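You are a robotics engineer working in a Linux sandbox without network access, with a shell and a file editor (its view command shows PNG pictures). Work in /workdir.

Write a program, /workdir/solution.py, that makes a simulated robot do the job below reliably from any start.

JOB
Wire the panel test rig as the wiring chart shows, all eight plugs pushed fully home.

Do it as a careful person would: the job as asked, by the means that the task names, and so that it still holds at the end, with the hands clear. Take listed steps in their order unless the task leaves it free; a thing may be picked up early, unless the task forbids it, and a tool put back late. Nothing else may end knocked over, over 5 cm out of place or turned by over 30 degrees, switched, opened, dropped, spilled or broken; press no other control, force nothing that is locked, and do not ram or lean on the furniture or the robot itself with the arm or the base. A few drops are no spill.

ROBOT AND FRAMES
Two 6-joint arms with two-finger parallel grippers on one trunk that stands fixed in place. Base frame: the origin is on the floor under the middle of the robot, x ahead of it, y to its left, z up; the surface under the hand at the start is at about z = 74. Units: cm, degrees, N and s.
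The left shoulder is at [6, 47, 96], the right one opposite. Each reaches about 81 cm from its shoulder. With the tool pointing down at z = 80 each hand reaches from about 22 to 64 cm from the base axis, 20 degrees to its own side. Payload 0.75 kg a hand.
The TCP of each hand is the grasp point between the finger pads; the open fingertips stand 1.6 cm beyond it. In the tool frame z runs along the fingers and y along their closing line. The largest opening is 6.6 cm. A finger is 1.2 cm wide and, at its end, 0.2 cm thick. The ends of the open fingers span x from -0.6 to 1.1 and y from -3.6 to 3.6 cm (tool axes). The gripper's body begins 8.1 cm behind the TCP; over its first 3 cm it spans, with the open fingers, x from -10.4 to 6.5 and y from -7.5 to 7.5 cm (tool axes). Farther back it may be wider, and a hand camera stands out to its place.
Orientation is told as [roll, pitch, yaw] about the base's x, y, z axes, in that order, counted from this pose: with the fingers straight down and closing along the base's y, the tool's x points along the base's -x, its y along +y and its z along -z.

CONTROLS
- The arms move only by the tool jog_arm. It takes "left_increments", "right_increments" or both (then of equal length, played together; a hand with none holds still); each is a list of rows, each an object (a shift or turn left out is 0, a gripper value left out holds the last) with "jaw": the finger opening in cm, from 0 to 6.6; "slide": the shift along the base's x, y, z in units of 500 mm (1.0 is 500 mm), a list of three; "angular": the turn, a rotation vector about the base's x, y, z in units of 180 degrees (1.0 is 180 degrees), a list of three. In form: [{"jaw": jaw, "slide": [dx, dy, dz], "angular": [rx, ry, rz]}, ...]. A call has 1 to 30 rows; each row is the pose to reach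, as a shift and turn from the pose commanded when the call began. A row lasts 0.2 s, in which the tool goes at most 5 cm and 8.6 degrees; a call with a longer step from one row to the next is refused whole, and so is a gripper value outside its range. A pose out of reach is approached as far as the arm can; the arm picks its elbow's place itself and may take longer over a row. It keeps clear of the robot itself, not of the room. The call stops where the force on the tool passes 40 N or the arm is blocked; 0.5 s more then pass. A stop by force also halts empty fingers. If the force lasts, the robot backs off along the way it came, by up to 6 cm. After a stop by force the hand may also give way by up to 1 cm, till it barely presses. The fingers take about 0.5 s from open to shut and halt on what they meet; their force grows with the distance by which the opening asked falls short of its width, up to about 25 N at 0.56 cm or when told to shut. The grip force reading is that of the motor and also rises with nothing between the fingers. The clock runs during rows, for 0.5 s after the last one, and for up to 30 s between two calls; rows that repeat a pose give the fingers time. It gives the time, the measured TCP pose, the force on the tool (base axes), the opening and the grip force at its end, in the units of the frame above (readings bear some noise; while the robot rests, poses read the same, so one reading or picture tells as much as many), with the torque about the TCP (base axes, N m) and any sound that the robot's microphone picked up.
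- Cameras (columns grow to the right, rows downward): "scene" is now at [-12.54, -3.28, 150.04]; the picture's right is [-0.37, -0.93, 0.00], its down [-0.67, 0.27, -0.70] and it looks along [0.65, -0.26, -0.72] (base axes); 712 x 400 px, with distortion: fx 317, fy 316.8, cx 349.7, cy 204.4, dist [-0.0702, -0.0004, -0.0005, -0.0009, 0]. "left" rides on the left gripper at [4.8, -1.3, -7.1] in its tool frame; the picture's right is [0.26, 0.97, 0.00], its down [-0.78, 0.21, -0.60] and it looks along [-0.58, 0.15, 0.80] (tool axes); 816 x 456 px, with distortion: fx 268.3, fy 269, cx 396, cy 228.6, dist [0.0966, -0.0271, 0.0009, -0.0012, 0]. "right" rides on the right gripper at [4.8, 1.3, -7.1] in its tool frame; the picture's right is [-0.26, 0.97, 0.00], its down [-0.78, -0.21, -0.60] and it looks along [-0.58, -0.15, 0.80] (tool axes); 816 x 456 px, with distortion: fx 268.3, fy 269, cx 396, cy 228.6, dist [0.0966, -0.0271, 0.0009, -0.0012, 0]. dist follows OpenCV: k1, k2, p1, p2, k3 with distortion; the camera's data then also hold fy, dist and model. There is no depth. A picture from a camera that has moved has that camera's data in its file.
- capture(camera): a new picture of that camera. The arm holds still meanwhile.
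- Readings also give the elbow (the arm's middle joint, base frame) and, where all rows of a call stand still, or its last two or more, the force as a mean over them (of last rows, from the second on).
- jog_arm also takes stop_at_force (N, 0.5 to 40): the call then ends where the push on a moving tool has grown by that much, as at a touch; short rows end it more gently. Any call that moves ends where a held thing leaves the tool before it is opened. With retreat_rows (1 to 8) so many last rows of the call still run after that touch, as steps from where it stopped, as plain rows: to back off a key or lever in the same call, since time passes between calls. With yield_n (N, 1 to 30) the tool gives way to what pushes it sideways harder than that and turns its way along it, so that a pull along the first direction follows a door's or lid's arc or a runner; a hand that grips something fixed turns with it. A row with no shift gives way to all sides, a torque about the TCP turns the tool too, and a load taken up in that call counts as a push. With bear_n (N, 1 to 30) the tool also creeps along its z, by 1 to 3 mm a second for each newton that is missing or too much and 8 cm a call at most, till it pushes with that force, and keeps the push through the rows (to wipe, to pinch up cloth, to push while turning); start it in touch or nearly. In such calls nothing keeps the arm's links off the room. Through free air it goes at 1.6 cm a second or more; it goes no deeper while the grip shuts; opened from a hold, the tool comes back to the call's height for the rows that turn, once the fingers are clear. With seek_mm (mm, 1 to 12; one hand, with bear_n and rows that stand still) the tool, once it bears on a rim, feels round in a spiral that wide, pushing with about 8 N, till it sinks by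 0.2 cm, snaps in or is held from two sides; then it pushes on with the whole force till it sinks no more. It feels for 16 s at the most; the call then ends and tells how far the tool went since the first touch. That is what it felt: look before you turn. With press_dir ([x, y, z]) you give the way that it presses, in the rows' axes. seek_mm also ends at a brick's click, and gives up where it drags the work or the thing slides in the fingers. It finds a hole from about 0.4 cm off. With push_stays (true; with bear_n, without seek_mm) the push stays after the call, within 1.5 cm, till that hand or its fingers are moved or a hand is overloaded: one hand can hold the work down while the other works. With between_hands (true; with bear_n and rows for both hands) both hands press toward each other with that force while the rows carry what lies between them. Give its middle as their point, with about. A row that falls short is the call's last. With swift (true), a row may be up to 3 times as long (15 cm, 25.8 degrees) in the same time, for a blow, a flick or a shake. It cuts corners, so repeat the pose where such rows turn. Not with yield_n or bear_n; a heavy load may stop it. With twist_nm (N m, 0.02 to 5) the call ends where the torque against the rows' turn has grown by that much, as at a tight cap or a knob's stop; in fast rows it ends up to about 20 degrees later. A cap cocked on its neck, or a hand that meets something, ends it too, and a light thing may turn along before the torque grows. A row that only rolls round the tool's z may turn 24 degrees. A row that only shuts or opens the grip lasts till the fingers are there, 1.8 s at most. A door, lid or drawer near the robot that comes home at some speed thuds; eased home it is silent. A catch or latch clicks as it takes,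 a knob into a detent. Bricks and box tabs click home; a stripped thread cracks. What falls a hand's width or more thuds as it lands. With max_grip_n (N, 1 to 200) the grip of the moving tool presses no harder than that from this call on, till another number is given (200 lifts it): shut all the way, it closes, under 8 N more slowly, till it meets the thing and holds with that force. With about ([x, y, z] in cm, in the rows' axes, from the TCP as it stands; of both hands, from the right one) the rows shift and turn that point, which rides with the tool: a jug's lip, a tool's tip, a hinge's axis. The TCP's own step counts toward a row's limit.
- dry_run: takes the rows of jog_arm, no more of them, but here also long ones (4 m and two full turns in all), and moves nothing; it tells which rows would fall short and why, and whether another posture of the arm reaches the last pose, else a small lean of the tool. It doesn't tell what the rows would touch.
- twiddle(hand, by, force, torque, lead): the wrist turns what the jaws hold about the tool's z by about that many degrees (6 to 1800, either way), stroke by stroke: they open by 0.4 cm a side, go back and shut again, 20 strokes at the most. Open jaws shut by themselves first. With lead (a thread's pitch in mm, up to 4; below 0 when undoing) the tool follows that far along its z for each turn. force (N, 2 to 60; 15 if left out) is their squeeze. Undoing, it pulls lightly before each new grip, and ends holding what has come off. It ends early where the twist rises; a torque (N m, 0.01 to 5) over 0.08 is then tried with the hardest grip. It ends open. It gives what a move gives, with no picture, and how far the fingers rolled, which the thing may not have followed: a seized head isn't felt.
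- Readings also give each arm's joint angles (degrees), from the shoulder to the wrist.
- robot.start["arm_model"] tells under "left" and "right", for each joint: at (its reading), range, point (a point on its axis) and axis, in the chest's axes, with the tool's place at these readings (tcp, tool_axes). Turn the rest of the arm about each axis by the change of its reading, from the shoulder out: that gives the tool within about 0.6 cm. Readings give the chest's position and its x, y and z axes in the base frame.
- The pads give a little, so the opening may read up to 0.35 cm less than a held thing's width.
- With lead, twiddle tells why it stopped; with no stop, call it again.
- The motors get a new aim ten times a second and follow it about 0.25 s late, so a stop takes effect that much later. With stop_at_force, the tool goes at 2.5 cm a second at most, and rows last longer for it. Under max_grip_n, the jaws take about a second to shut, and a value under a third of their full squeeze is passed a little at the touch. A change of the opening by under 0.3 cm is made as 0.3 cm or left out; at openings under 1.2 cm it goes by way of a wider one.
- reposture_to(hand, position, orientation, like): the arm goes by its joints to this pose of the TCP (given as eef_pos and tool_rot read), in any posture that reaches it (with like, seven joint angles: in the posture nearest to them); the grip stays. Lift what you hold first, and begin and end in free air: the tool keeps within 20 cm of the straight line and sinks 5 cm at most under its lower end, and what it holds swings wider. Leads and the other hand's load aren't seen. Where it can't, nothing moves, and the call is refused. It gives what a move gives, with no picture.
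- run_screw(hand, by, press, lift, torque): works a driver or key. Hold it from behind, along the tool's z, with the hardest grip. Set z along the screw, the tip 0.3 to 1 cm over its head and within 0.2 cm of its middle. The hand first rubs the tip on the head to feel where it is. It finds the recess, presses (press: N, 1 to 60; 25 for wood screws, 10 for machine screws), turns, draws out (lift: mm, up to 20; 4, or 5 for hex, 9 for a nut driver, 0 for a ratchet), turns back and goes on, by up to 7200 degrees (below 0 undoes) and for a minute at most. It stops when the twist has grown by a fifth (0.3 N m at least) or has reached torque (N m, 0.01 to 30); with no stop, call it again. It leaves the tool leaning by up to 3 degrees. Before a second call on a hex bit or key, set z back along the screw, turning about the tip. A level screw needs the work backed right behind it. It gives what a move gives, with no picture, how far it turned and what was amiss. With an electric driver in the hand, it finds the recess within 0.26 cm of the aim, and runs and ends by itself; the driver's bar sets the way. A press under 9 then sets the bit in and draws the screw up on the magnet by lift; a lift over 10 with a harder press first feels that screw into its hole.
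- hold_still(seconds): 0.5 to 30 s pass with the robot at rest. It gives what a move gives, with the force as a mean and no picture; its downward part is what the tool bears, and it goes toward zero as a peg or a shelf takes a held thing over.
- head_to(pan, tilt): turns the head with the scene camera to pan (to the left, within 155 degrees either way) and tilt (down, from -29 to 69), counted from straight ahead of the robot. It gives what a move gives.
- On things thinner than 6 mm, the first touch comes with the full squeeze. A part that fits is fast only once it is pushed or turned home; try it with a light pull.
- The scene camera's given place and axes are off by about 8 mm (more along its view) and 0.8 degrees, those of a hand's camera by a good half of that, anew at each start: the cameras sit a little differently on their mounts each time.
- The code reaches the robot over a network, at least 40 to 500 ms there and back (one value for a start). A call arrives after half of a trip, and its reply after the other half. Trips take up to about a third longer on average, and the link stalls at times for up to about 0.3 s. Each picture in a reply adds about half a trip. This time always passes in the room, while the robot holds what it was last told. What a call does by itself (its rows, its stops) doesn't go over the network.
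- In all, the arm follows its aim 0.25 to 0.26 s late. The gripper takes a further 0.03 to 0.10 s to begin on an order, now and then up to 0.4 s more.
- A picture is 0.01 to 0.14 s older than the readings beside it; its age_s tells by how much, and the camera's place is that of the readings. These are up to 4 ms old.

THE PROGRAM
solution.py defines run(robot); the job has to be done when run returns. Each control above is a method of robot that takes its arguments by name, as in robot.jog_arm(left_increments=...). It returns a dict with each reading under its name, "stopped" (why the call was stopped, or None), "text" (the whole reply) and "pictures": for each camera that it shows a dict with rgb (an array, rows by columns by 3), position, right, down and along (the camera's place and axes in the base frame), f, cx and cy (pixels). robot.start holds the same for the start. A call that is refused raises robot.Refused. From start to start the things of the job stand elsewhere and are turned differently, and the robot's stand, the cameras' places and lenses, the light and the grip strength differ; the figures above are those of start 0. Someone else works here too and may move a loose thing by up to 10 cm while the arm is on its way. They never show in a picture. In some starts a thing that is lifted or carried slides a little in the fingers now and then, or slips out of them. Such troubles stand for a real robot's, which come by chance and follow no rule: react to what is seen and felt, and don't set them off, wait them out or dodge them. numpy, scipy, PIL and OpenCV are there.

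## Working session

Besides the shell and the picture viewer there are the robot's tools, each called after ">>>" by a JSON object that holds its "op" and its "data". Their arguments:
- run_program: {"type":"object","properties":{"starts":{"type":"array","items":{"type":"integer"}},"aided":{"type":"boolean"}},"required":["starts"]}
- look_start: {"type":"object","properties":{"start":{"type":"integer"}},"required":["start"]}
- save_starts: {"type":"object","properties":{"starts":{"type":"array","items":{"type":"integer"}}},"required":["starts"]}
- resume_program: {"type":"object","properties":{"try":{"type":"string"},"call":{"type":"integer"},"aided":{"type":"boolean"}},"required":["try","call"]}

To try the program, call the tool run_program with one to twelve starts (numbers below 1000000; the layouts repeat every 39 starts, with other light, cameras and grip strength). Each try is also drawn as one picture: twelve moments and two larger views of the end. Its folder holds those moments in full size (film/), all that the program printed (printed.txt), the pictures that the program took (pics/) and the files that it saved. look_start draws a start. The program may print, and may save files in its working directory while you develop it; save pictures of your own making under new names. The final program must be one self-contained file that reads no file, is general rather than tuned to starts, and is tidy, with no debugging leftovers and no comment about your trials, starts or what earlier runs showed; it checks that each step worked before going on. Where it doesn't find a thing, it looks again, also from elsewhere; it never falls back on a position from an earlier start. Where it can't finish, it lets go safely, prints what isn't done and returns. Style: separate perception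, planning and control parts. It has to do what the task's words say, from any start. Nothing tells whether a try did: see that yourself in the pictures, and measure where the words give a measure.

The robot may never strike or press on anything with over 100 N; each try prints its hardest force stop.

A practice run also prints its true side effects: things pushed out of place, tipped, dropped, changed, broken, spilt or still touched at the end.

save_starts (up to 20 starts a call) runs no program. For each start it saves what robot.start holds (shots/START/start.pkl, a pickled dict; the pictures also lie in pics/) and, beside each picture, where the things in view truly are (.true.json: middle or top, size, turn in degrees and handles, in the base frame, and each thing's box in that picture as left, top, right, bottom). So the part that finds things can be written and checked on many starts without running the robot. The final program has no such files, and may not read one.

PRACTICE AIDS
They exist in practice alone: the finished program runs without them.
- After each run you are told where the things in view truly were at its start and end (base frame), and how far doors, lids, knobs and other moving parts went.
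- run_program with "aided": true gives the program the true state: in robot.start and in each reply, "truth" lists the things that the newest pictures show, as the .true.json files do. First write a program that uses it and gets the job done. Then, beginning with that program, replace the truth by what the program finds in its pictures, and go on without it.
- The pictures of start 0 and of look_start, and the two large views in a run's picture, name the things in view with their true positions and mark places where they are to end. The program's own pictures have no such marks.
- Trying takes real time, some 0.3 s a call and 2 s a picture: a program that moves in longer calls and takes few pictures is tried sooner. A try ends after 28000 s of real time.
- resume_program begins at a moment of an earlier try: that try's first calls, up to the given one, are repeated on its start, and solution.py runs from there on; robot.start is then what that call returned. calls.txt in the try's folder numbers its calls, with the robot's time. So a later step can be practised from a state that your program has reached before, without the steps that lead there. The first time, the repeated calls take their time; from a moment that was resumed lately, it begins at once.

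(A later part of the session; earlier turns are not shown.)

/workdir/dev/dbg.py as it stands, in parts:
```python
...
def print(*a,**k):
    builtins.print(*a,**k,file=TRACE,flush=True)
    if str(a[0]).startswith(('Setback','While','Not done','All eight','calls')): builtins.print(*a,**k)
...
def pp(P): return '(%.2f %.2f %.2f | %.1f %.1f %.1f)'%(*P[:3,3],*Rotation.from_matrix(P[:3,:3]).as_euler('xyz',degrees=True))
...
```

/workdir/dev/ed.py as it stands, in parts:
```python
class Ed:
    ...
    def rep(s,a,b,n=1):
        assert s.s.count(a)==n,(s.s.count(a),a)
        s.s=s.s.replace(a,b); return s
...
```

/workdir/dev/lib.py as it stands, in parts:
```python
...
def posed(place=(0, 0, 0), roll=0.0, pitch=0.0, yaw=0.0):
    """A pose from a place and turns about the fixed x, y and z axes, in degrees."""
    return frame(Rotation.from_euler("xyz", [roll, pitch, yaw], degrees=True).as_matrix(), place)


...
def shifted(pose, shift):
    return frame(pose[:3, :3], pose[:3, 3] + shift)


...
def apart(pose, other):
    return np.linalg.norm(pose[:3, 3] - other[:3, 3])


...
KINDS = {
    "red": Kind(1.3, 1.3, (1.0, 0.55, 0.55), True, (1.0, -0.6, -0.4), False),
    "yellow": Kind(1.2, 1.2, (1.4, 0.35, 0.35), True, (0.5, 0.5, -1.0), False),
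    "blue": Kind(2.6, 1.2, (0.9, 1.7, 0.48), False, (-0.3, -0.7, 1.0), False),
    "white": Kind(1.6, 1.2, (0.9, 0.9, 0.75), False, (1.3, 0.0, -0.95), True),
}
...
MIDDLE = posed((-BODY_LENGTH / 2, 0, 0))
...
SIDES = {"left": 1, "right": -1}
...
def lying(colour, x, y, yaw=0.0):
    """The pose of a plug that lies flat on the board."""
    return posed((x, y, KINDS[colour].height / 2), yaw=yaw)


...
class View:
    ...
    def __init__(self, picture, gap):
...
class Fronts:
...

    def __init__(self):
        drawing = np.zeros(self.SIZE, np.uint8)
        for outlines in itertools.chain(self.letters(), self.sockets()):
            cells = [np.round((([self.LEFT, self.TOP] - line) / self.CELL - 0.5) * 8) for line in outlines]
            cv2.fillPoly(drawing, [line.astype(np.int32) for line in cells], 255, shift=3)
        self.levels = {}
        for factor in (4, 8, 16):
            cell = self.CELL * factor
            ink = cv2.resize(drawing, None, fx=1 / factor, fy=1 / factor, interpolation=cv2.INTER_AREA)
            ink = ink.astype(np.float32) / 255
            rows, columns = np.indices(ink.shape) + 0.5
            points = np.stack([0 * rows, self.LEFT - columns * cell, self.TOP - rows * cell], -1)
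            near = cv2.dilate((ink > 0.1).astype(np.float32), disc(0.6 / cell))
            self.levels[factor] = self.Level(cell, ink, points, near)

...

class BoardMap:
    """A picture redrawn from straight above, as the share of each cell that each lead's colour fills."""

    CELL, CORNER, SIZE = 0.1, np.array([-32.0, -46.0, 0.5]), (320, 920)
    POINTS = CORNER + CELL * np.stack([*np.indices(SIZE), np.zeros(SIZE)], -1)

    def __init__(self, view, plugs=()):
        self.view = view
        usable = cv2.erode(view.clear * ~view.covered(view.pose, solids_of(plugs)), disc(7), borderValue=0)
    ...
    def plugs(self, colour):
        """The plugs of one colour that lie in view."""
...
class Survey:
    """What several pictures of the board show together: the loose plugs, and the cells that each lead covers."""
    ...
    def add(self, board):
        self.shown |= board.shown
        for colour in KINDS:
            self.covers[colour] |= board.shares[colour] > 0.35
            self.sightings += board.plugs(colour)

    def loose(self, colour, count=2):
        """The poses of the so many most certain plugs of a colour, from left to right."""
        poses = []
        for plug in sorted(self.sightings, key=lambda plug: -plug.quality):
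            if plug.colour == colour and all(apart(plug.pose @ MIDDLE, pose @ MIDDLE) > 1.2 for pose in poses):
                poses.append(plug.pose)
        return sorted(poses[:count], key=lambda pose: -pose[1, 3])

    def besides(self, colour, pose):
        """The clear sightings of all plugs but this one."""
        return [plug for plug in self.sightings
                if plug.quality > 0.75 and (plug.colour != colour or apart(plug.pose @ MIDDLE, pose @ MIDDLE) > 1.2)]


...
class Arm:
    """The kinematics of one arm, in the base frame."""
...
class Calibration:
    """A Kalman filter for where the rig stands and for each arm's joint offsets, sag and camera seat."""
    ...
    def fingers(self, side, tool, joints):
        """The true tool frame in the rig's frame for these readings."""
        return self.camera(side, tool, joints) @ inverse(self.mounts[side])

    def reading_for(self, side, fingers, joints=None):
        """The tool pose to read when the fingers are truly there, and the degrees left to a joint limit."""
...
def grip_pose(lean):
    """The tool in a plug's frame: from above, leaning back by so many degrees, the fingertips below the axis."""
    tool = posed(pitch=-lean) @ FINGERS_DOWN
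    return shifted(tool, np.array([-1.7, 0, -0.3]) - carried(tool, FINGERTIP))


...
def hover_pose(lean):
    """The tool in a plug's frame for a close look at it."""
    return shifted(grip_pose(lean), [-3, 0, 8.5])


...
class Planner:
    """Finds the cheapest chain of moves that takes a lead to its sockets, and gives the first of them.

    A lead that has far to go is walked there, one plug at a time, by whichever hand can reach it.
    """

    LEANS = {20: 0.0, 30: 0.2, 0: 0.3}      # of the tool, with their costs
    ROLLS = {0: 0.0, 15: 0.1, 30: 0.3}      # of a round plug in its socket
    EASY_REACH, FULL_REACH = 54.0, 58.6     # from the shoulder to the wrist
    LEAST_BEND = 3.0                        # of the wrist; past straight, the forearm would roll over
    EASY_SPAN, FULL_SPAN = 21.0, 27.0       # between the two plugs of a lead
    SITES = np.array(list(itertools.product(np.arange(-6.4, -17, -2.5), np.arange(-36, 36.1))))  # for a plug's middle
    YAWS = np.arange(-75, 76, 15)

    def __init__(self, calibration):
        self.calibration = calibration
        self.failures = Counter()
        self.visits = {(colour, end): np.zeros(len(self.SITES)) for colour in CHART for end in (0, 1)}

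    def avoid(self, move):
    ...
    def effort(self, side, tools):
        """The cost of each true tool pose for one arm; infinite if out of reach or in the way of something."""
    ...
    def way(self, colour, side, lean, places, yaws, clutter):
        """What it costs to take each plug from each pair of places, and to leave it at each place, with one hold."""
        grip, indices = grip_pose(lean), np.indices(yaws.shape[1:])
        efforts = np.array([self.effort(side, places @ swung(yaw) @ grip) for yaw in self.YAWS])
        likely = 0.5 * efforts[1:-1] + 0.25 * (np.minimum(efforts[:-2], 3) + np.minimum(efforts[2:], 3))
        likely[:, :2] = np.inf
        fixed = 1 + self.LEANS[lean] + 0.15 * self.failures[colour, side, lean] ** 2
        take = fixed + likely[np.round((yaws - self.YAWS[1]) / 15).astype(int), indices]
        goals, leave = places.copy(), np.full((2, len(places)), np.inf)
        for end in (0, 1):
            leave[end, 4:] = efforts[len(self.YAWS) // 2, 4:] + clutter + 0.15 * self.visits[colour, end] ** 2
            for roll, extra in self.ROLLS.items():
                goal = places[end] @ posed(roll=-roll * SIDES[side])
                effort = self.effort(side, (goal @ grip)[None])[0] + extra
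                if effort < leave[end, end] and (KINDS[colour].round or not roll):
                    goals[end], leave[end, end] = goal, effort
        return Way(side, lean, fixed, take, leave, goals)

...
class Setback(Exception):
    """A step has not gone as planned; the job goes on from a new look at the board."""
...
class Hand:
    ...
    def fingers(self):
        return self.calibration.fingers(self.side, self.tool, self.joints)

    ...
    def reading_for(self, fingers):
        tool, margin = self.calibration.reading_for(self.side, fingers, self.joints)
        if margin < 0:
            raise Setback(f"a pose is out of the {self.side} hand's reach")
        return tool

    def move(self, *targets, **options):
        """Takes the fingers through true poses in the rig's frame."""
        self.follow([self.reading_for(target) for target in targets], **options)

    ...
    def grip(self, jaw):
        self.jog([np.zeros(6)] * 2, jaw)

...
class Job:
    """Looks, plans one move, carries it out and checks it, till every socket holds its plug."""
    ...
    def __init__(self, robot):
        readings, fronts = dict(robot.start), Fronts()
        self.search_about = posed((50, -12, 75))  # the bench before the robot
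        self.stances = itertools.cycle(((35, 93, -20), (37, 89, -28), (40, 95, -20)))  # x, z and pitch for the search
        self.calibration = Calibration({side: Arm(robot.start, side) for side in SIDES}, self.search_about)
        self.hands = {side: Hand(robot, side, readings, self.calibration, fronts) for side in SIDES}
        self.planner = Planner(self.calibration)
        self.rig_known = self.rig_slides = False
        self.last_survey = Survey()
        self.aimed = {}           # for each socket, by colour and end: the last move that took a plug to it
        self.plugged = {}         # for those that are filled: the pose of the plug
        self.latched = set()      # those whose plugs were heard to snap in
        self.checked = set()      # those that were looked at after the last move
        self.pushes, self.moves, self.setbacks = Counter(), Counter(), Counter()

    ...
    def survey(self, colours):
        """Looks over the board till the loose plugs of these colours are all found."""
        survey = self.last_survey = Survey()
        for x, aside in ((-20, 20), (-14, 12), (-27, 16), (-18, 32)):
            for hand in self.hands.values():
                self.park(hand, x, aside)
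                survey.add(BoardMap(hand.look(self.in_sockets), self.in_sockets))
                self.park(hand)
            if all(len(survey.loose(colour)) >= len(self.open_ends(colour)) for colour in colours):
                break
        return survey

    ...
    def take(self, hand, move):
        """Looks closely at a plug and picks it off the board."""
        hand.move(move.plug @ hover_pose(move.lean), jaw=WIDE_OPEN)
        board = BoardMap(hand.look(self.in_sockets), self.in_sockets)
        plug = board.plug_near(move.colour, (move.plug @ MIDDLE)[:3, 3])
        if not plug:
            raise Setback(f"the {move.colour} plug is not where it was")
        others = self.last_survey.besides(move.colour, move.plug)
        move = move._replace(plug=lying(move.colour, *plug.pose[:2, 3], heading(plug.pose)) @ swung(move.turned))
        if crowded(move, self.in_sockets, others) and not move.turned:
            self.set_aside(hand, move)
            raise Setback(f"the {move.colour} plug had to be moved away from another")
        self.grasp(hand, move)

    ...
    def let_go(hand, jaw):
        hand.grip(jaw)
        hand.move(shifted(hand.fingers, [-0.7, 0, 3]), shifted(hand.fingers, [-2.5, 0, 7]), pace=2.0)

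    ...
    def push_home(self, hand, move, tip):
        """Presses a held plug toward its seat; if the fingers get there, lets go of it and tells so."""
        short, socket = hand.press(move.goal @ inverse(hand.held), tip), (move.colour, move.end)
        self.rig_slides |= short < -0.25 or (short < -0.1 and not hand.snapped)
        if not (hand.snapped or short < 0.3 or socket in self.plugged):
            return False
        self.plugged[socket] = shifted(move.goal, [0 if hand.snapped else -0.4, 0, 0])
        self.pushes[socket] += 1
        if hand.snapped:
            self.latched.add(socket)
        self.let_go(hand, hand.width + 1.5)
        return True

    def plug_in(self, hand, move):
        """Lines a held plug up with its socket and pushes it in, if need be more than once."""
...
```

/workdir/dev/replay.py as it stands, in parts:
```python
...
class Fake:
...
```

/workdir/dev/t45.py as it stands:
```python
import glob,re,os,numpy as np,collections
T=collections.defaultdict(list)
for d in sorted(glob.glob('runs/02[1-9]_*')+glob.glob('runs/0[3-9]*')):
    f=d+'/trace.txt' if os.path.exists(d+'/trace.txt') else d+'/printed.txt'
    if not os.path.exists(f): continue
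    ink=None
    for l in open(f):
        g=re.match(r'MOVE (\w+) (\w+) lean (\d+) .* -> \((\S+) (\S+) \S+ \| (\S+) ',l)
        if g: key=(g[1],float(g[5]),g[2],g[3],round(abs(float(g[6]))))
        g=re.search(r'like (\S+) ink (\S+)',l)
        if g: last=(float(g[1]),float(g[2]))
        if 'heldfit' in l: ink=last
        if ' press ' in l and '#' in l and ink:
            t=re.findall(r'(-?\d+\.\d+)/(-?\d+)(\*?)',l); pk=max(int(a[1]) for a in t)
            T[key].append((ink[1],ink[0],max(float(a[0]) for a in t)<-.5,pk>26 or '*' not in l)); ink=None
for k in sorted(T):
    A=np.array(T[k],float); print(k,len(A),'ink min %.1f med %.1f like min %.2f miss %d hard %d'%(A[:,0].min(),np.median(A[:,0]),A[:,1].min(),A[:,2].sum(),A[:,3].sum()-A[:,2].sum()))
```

```bash
cd /workdir/dev && python3 - <<'P'
from ed import Ed
with Ed('src/34_board.py') as e:
    e.rep('''    def __init__(self):
        self.sightings = []
''','''    def __init__(self, refuted=()):
        self.refuted = refuted  # poses at which a close look has shown no plug
        self.sightings = []
''')
    e.rep('''            self.sightings += board.plugs(colour)

    def loose(self, colour, count=2):
        """The poses of the so many most certain plugs of a colour, from left to right."""
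        poses = []
        for plug in sorted(self.sightings, key=lambda plug: -plug.quality):
            if plug.colour == colour and all(apart(plug.pose @ MIDDLE, pose @ MIDDLE) > 1.2 for pose in poses):
                poses.append(plug.pose)
''','''            for plug in board.plugs(colour):
                doubts = sum(same_spot(plug.pose, pose) for pose in self.refuted)
                self.sightings.append(plug._replace(quality=plug.quality * 0.6 ** doubts))

    def loose(self, colour, count=2, least=0.0):
        """The poses of the so many most certain plugs of a colour, from left to right."""
        poses = []
        for plug in sorted(self.sightings, key=lambda plug: -plug.quality):
            if plug.colour == colour and plug.quality > least and not any(same_spot(plug.pose, pose) for pose in poses):
                poses.append(plug.pose)
''')
    e.rep('''(plug.colour != colour or apart(plug.pose @ MIDDLE, pose @ MIDDLE) > 1.2)]''','''not (plug.colour == colour and same_spot(plug.pose, pose))]''')
    e.rep('''class BoardMap:''','''def same_spot(plug, other):
    return apart(plug @ MIDDLE, other @ MIDDLE) < 1.2


class BoardMap:''')
with Ed('src/45_plan.py') as e:
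    e.rep('''    return shifted(grip_pose(lean), [-3, 0, 8.5])''','''    return shifted(grip_pose(lean), [-3 - 0.3 * max(lean - 30, 0), 0, 8.5])''')
    e.rep('''    LEANS = {20: 0.0, 30: 0.2, 0: 0.3}      # of the tool, with their costs
    ROLLS = {0: 0.0, 15: 0.1, 30: 0.3}      # of a round plug in its socket
    EASY_REACH, FULL_REACH = 54.0, 58.6     # from the shoulder to the wrist
    LEAST_BEND = 3.0                        # of the wrist; past straight, the forearm would roll over
    EASY_SPAN, FULL_SPAN = 21.0, 27.0       # between the two plugs of a lead
''','''    LEANS = {20: 0.0, 30: 0.2, 0: 0.3, 40: 5.0}  # of the tool, with their costs
    MOST_LEAN = 30                               # at a socket
    ROLLS = {0: 0.0, 15: 0.1, 30: 0.3}           # of a round plug in its socket
    EASY_REACH, FULL_REACH = 54.0, 58.6          # from the shoulder to the wrist
    LEAST_BEND = 3.0                             # of the wrist; past straight, the forearm would roll over
    EASY_SPAN, FULL_SPAN = 21.0, 27.0            # between the two plugs of a lead
''')
    e.rep('''if effort < leave[end, end] and (KINDS[colour].round or not roll):''','''if effort < leave[end, end] and lean <= self.MOST_LEAN and (KINDS[colour].round or not roll):''')
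with Ed('src/55_job.py') as e:
    e.rep('''        self.last_survey = Survey()
''','''        self.last_survey = Survey()
        self.refuted = []         # poses at which a plug was looked for in vain
''')
    e.rep('survey = self.last_survey = Survey()','survey = self.last_survey = Survey(self.refuted)')
    e.rep('len(survey.loose(colour)) >=','len(survey.loose(colour, least=0.6)) >=')
    e.rep('''        if not plug:
            raise''','''        if not plug:
            self.refuted.append(move.plug)
            raise''')
    e.rep('''        if hand.snapped:
            self.latched.add(socket)
        self.let_go(hand, hand.width + 1.5)
''','''        self.let_go(hand, hand.width + 1.5)
        if hand.snapped:
            self.latched.add(socket)
''')
P
cat > stage5.py <<'P'


# staged: let the left red plug fall just before its socket, once
STG={}
def work_order(s): return [('red',(1,)),('blue',(0,1)),('red',(0,1))]
_pi=Job.plug_in
def _plug(j,hand,move):
    if (move.colour,move.end)==('red',0) and len(STG)<2:
        STG[len(STG)]=1; hand.move(shifted(hand.fingers,[0.7,2.0,0])); print('DROP',pp(hand.fingers@hand.held)); hand.grip(hand.gap+0.8); raise Setback('staged drop')
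    return _pi(j,hand,move)
Job.plug_in=_plug
P
cd .. && dev/build.sh dev/dbg.py dev/stage5.py && awk 'length>120' dev/lib.py
```

```text
(no output)
```

>>> {"op": "run_program", "data": {"starts": [8,6,3,15], "aided": true}}

```text
start 8: the program ran to its end; ended at 433 s after 247 calls; force stops 0; side effects: none; picture: runs/040_start8/film.png
truly, at the start (base frame, cm): blue signal lead middle [37.8, 4.9, 75.3]; blue plug middle [48.0, 9.5, 75.6], turned -89.0 degrees; blue plug middle [48.1, 0.5, 75.6], turned -89.0 degrees; red power lead middle [38.1, -13.2, 75.3]; red plug middle [48.2, -8.5, 75.6], turned -89.0 degrees; red plug middle [48.4, -17.5, 75.6], turned -89.0 degrees; white lamp lead middle [38.4, -31.1, 75.3]; white plug middle [48.5, -26.5, 75.6], turned -89.0 degrees; white plug middle [48.6, -35.5, 75.6], turned -89.0 degrees; yellow keypad lead middle [38.6, -49.1, 75.3]; yellow plug middle [49.0, -44.5, 75.6], turned -89.0 degrees; yellow plug middle [49.1, -53.5, 75.6], turned -89.0 degrees; panel test rig middle [47.4, -22.0, 78.3], turned -89.0 degrees; wiring chart middle [78.4, -27.3, 87.3], turned -98.0 degrees
truly, at the end (base frame, cm): blue signal lead middle [45.3, -32.0, 76.6]; blue plug middle [54.9, -23.8, 78.2], turned -88.0 degrees; blue plug middle [55.2, -39.9, 78.3], turned -90.0 degrees; red power lead middle [45.2, -3.9, 76.4]; red plug middle [54.6, 5.6, 78.2], turned -89.0 degrees; red plug middle [54.8, -12.9, 78.2], turned -89.0 degrees; white lamp lead middle [38.4, -31.1, 75.3]; white plug middle [48.5, -26.5, 75.6], turned -89.0 degrees; white plug middle [48.6, -35.5, 75.6], turned -89.0 degrees; yellow keypad lead middle [38.6, -49.1, 75.3]; yellow plug middle [49.0, -44.5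, 75.6], turned -89.0 degrees; yellow plug middle [49.1, -53.5, 75.6], turned -89.0 degrees; panel test rig middle [47.4, -22.0, 78.3], turned -89.0 degrees
Setback: staged drop.
Setback: staged drop.
Not done: yellow plug in keypad OUT, yellow plug in tester KEYS, white plug in tester LAMP, white plug in panel LAMP.
calls 247 MB 177 pics 56 cpu 32 time 432.6

start 6: the program ran to its end; ended at 421 s after 244 calls; force stops 0; side effects: none; picture: runs/040_start6/film.png
truly, at the start (base frame, cm): blue signal lead middle [38.3, 5.2, 75.3]; blue plug middle [48.5, 9.5, 75.6], turned -91.0 degrees; blue plug middle [48.4, 0.5, 75.6], turned -91.0 degrees; red power lead middle [38.0, -12.9, 75.3]; red plug middle [48.3, -8.5, 75.6], turned -91.0 degrees; red plug middle [48.2, -17.5, 75.6], turned -91.0 degrees; white lamp lead middle [37.8, -30.8, 75.3]; white plug middle [48.0, -26.5, 75.6], turned -91.0 degrees; white plug middle [47.9, -35.5, 75.6], turned -91.0 degrees; yellow keypad lead middle [37.5, -48.8, 75.3]; yellow plug middle [48.0, -44.5, 75.6], turned -91.0 degrees; yellow plug middle [47.9, -53.5, 75.6], turned -91.0 degrees; panel test rig middle [47.0, -22.0, 78.3], turned -91.0 degrees
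truly, at the end (base frame, cm): blue signal lead middle [44.7, -31.7, 76.6]; blue plug middle [54.6, -23.9, 78.2], turned -91.0 degrees; blue plug middle [54.4, -40.0, 78.2], turned -91.0 degrees; red power lead middle [45.4, -3.6, 76.5]; red plug middle [55.0, 5.5, 78.2], turned -91.0 degrees; red plug middle [54.7, -13.0, 78.2], turned -91.0 degrees; white lamp lead middle [37.8, -30.8, 75.3]; white plug middle [48.0, -26.5, 75.6], turned -91.0 degrees; white plug middle [47.9, -35.5, 75.6], turned -91.0 degrees; yellow keypad lead middle [37.5, -48.8, 75.3]; yellow plug middle [48.0, -44.5, 75.6], turned -91.0 degrees; yellow plug middle [47.9, -53.5, 75.6], turned -91.0 degrees; panel test rig middle [47.1, -22.0, 78.3], turned -91.0 degrees
Setback: staged drop.
Setback: staged drop.
Not done: yellow plug in keypad OUT, yellow plug in tester KEYS, white plug in tester LAMP, white plug in panel LAMP.
calls 244 MB 175 pics 56 cpu 32 time 420.7

start 3: the program ran to its end; ended at 485 s after 263 calls; force stops 0; side effects: none; picture: runs/040_start3/film.png
truly, at the start (base frame, cm): blue signal lead middle [38.7, 4.5, 75.3]; blue plug middle [48.8, 9.0, 75.6], turned -90.0 degrees; blue plug middle [48.8, 0.0, 75.6], turned -90.0 degrees; red power lead middle [38.7, -13.5, 75.3]; red plug middle [48.9, -9.0, 75.6], turned -90.0 degrees; red plug middle [48.9, -18.0, 75.6], turned -90.0 degrees; white lamp lead middle [38.7, -31.5, 75.3]; white plug middle [48.8, -27.0, 75.6], turned -90.0 degrees; white plug middle [48.8, -36.0, 75.6], turned -90.0 degrees; yellow keypad lead middle [38.7, -49.5, 75.3]; yellow plug middle [49.1, -45.0, 75.6], turned -90.0 degrees; yellow plug middle [49.1, -54.0, 75.6], turned -90.0 degrees; panel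 test rig middle [47.8, -22.5, 78.3], turned -90.0 degrees
truly, at the end (base frame, cm): blue signal lead middle [45.6, -32.4, 76.7]; blue plug middle [55.4, -24.3, 78.2], turned -90.0 degrees; blue plug middle [55.3, -40.5, 78.3], turned -90.0 degrees; red power lead middle [44.5, -5.5, 75.9]; red plug middle [52.2, 6.8, 75.6], turned -54.0 degrees; red plug middle [55.4, -13.5, 78.2], turned -90.0 degrees; white lamp lead middle [38.7, -31.5, 75.3]; white plug middle [48.9, -27.0, 75.6], turned -90.0 degrees; white plug middle [48.9, -36.0, 75.6], turned -90.0 degrees; yellow keypad lead middle [38.7, -49.5, 75.3]; yellow plug middle [49.1, -45.0, 75.6], turned -90.0 degrees; yellow plug middle [49.1, -54.0, 75.6], turned -90.0 degrees; panel test rig middle [47.8, -22.5, 78.3], turned -90.0 degrees
Setback: staged drop.
Setback: the red lead cannot be reached.
Setback: the red lead cannot be reached.
Setback: the red lead cannot be reached.
Setback: the red lead cannot be reached.
Setback: the red lead cannot be reached.
Setback: the red lead cannot be reached.
Setback: the red lead cannot be reached.
Not done: red plug in supply OUT, yellow plug in keypad OUT, yellow plug in tester KEYS, white plug in tester LAMP, white plug in panel LAMP.
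calls 263 MB 173 pics 71 cpu 36 time 484.7

start 15: the program ran to its end; ended at 499 s after 262 calls; force stops 0; side effects: none; picture: runs/040_start15/film.png
truly, at the start (base frame, cm): blue signal lead middle [37.8, 4.6, 75.3]; blue plug middle [47.9, 9.3, 75.6], turned -89.0 degrees; blue plug middle [48.0, 0.3, 75.6], turned -89.0 degrees; red power lead middle [38.0, -13.4, 75.3]; red plug middle [48.2, -8.7, 75.6], turned -89.0 degrees; red plug middle [48.3, -17.7, 75.6], turned -89.0 degrees; white lamp lead middle [38.3, -31.4, 75.3]; white plug middle [48.4, -26.7, 75.6], turned -89.0 degrees; white plug middle [48.6, -35.7, 75.6], turned -89.0 degrees; yellow keypad lead middle [38.6, -49.4, 75.3]; yellow plug middle [49.0, -44.7, 75.6], turned -89.0 degrees; yellow plug middle [49.1, -53.7, 75.6], turned -89.0 degrees; panel test rig middle [47.3, -22.2, 78.3], turned -89.0 degrees; wiring chart middle [78.1, -28.6, 87.3], turned -96.0 degrees
truly, at the end (base frame, cm): blue signal lead middle [45.3, -32.2, 76.6]; blue plug middle [54.9, -24.0, 78.2], turned -88.0 degrees; blue plug middle [55.2, -40.1, 78.2], turned -90.0 degrees; red power lead middle [45.2, -4.1, 76.4]; red plug middle [54.5, 5.4, 78.2], turned -89.0 degrees; red plug middle [54.8, -13.1, 78.2], turned -89.0 degrees; white lamp lead middle [38.3, -31.4, 75.3]; white plug middle [48.5, -26.7, 75.6], turned -89.0 degrees; white plug middle [48.6, -35.7, 75.6], turned -89.0 degrees; yellow keypad lead middle [38.6, -49.3, 75.3]; yellow plug middle [49.0, -44.7, 75.6], turned -89.0 degrees; yellow plug middle [49.2, -53.7, 75.6], turned -89.0 degrees; panel test rig middle [47.4, -22.2, 78.3], turned -89.0 degrees
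Setback: staged drop.
Setback: staged drop.
Not done: yellow plug in keypad OUT, yellow plug in tester KEYS, white plug in tester LAMP, white plug in panel LAMP.
calls 262 MB 178 pics 55 cpu 27 time 499.0
```

```bash
cd /workdir && dev/brief.sh 040 | sed -E 's/<pic[0-9]+ like[^>]*>//g' | cut -c1-330
```

```text
== 040_start15
 rR(-7,4,0)![ok 7st 28N 0.06*] bR/30(-7,22,-1)>(-13,8) bL/30(-7,31,12)>(-15,18) bR(-13,9,-14)>(-13,-9) bR(-14,19,38)![MISS 8st 34N -0.25]<insp -0.47 q1.00><insp -0.49 q1.00>{B}[ok 6st 18N 0.02*] bR(-13,-9,-27)!{B}[ok 6st 19N 0.08*] rR/30(-6,13,-8)!
  DROP (-3.00 28.93 2.49 | 29.6 0.6 -1.0)
  Setback: staged drop.
 rL/30(-3,30,34)!
  DROP (-3.46 29.97 1.54 | -14.1 1.6 0.4)
  Setback: staged drop.
 rL/30(-3,31,35)!{B}[ok 6st 22N 0.08*]
  Not done: yellow plug in keypad OUT, yellow plug in tester KEYS, white plug in tester LAMP, white plug in panel LAMP.
  calls 262 MB 178 pics 55 cpu 27 time 499.0

== 040_start3
 rR(-7,4,1)![ok 6st 25N 0.02*] bR/30(-7,22,1)>(-13,9) bL/30(-7,31,14)>(-15,19) bR(-13,10,-12)>(-15,-8) bR(-15,20,36)![ok 5st 22N 0.06*] bR(-15,-10,-44)![ok 7st 30N 0.06*] rR/30(-6,13,-8)!
  DROP (-3.10 28.82 2.21 | 29.2 0.9 -0.7)
  Setback: staged drop.
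 NOMOVE
  Setback: the red lead cannot be reached.
 NOMOVE
  Setback: the red lead cannot be reached.
 NOMOVE
  Setback: the red lead cannot be reached.
 NOMOVE
  Setback: the red lead cannot be reached.
 NOMOVE
  Setback: the red lead cannot be reached.
 NOMOVE
  Setback: the red lead cannot be reached.
 NOMOVE
  Setback: the red lead cannot be reached.
  Not done: red plug in supply OUT, yellow plug in keypad OUT, yellow plug in tester KEYS, white plug in tester LAMP, white plug in panel LAMP.
  calls 263 MB 173 pics 71 cpu 36 time 484.7

== 040_start6
 rR(-6,5,0)![ok 6st 24N 0.04*] bR/30(-6,23,0)>(-13,9) bL(-6,32,11)>(-15,19) bR(-13,10,-15)>(-15,-8) bR(-15,20,36)![ok 6st 20N 0.01*] bR(-15,-9,-34)![ok 6st 24N 0.07*] rR/30(-6,13,-6)!
  DROP (-2.83 28.92 2.55 | 29.6 0.8 -1.0)
  Setback: staged drop.
 rR/40(-3,30,35)>(-15,27) rR/30(-16,27,63)!
  DROP (-3.12 29.32 2.88 | 28.6 -0.5 -1.7)
  Setback: staged drop.
 rR/40(-4,31,46)>(-15,27) rR/30(-16,27,62)![ok 5st 21N 0.13*]
  Not done: yellow plug in keypad OUT, yellow plug in tester KEYS, white plug in tester LAMP, white plug in panel LAMP.
  calls 244 MB 175 pics 56 cpu 32 time 420.7

== 040_start8
 rR(-6,5,0)![ok 6st 22N 0.09*] bR/30(-7,23,-0)>(-13,9) bL/30(-7,31,14)>(-10,18) bR(-13,9,-32)>(-13,-9) bR(-10,18,27)![ok 7st 30N 0.17*] bR(-13,-9,-35)![ok 6st 21N 0.10*] rR/30(-6,14,0)!
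  DROP (-2.90 29.09 2.54 | 29.5 0.2 -0.9)
  Setback: staged drop.
 rR/40(-3,31,39)>(-15,27) rL(-16,27,63)!
  DROP (-3.31 29.53 2.58 | -15.2 2.6 0.4)
  Setback: staged drop.
 rR/40(-3,30,37)>(-10,27) rL(-10,27,43)![ok 6st 24N 0.08*]
  Not done: yellow plug in keypad OUT, yellow plug in tester KEYS, white plug in tester LAMP, white plug in panel LAMP.
  calls 247 MB 177 pics 56 cpu 32 time 432.6
```

```bash
cd /workdir && cat > dev/t50.py <<'P'
from replay import *
for run in ('runs/040_start3','runs/040_start6'):
    R=Fake(run); rig=[t for t in R.start['truth'] if 'rig' in t['name']][0]
    rig=posed((*rig['centre'][:2],75),yaw=rig['yaw']+90)@posed((8.95,0,0))
    c=Calibration({s:Arm(R.start,s) for s in SIDES},rig); P=Planner(c)
    print(run,rig[:3,3])
    for y in (18,22,26,30,33):
      for x in (-1.5,-3,-5):
        row=[]
        for yaw in range(-30,80,15):
            p=lying('red',x,y,yaw)
            ok=[l for l in (30,40,45,50) for s in SIDES if P.effort(s,(p@grip_pose(l))[None])[0]<np.inf and all(c.reading_for(s,p@t)[1]>3 for t in (grip_pose(l),hover_pose(l)))]
            row.append(str(min(ok)) if ok else ' .')
        print(y,'%4.1f'%x,' '.join(row),end='   |   ')
      print()
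P
python3 dev/t50.py
```

```text
runs/040_start3 [ 56.75 -22.5   75.  ]
18 -1.5 40 40 30 30 30 30 40  .   |   18 -3.0 40 30 30 30 30 30 30  .   |   18 -5.0 30 30 30 30 30 30 30 30   |   
22 -1.5 30 30 40 30 30 30 40  .   |   22 -3.0 30 30 30 30 30 30 30  .   |   22 -5.0 30 30 30 30 30 30 30 30   |   
26 -1.5 30 30 30 40 40 30 40  .   |   26 -3.0 30 30 30 40 30 30 30  .   |   26 -5.0 30 30 30 30 30 30 30 30   |   
30 -1.5 30 30 30 30 50 40 45  .   |   30 -3.0 30 30 30 30 40 40 40  .   |   30 -5.0 30 30 30 30 30 40 40 40   |   
33 -1.5 30 30 30 30 30  .  .  .   |   33 -3.0 30 30 30 30 30 50 50  .   |   33 -5.0 30 30 30 30 30 30 45  .   |   
runs/040_start6 [ 55.95 -22.16  75.  ]
18 -1.5 40 40 30 30 30 30 40  .   |   18 -3.0 30 30 30 30 30 30 30  .   |   18 -5.0 30 30 30 30 30 30 30 30   |   
22 -1.5 30 30 40 30 30 30 40  .   |   22 -3.0 30 30 40 30 30 30 30  .   |   22 -5.0 30 30 30 30 30 30 30 30   |   
26 -1.5 30 30 30 40 40 30 40  .   |   26 -3.0 30 30 30 30 30 30 30  .   |   26 -5.0 30 30 30 30 30 30 30 30   |   
30 -1.5 30 30 30 30 50 45 45  .   |   30 -3.0 30 30 30 30 30 40 40  .   |   30 -5.0 30 30 30 30 30 40 40 40   |   
33 -1.5 30 30 30 30 30  .  .  .   |   33 -3.0 30 30 30 30 30 50  .  .   |   33 -5.0 30 30 30 30 30 30 45  .   |   
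```

```bash
cd /workdir && grep -B8 "is not to be made out" runs/035_start153/trace.txt | cut -c1-200; for d in runs/03[3-9]_* runs/040*; do grep -H -c "NOT LOCATED" $d/trace.txt; done | awk -F: '$2>0' | tr '\n' ' '; python3 dev/t45.py | grep -E "red', 27.5"
```

```text
#334 t=655 pic79 survey r(-5.4,20.3,12,q1.0) r(-5.5,20.5,16,q1.0) y(-6.5,-31.5,0,q1.0) y(-6.5,-22.5,-1,q1.0) w(-6.4,-13.6,2,q0.7)
MOVE red right lean 30 (-5.44 20.31 0.65 | -0.0 0.0 11.9) -> (0.00 27.50 3.20 | 30.0 0.0 0.0) end 0
   #336 pic80 r like 0.986 ink 7.5 [ 0.07 -0.03 -0.07  0.    0.05  0.07] 
   hover (-5.50 20.47 0.64 | -0.5 0.2 13.8) q0.99 TRUE (-6.95 20.18 0.60|15 90) (-1.36 9.07 3.20|1 91)
   #340 took gap 1.17 held [ 0.    0.36  0.   -0.21  0.   -0.22]
   #343 pic81 r like 0.000 ink 0.0 [0. 0. 0. 0. 0. 0.] NOT LOCATED
   #345 pic82 r like 0.000 ink 0.0 [0. 0. 0. 0. 0. 0.] NOT LOCATED
   #347 pic83 r like 0.994 ink 0.3 [0. 0. 0. 0. 0. 0.] NOT LOCATED
Setback: the socket for the red plug is not to be made out.
runs/033_start142/trace.txt:1 runs/033_start147/trace.txt:14 runs/033_start148/trace.txt:8 runs/033_start149/trace.txt:4 runs/033_start151/trace.txt:1 runs/034_start153/trace.txt:14 runs/034_start155/trace.txt:2 runs/034_start156/trace.txt:1 runs/034_start159/trace.txt:2 runs/035_start153/trace.txt:8 runs/035_start161/trace.txt:1 runs/035_start162/trace.txt:5 runs/035_start164/trace.txt:2 runs/036_start162/trace.txt:5 runs/036_start7/trace.txt:11 runs/037_start162/trace.txt:4 runs/038_start7/trace.txt:2 runs/039_start162/trace.txt:6 runs/039_start165/trace.txt:5 runs/040_start15/trace.txt:4 runs/040_start3/trace.txt:4 runs/040_start8/trace.txt:1 ('red', 27.5, 'left', '20', 0) 53 ink min 1.4 med 2.8 like min 0.99 miss 0 hard 6
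('red', 27.5, 'left', '20', 15) 7 ink min 2.8 med 3.7 like min 0.99 miss 0 hard 1
('red', 27.5, 'left', '20', 30) 1 ink min 4.5 med 4.5 like min 0.99 miss 0 hard 0
('red', 27.5, 'left', '30', 0) 2 ink min 2.4 med 2.8 like min 0.99 miss 0 hard 0
('red', 27.5, 'left', '30', 15) 1 ink min 3.5 med 3.5 like min 0.99 miss 0 hard 0
('red', 27.5, 'right', '20', 30) 3 ink min 1.2 med 1.3 like min 0.99 miss 0 hard 0
('red', 27.5, 'right', '30', 30) 13 ink min 0.3 med 1.2 like min 0.99 miss 0 hard 2
```

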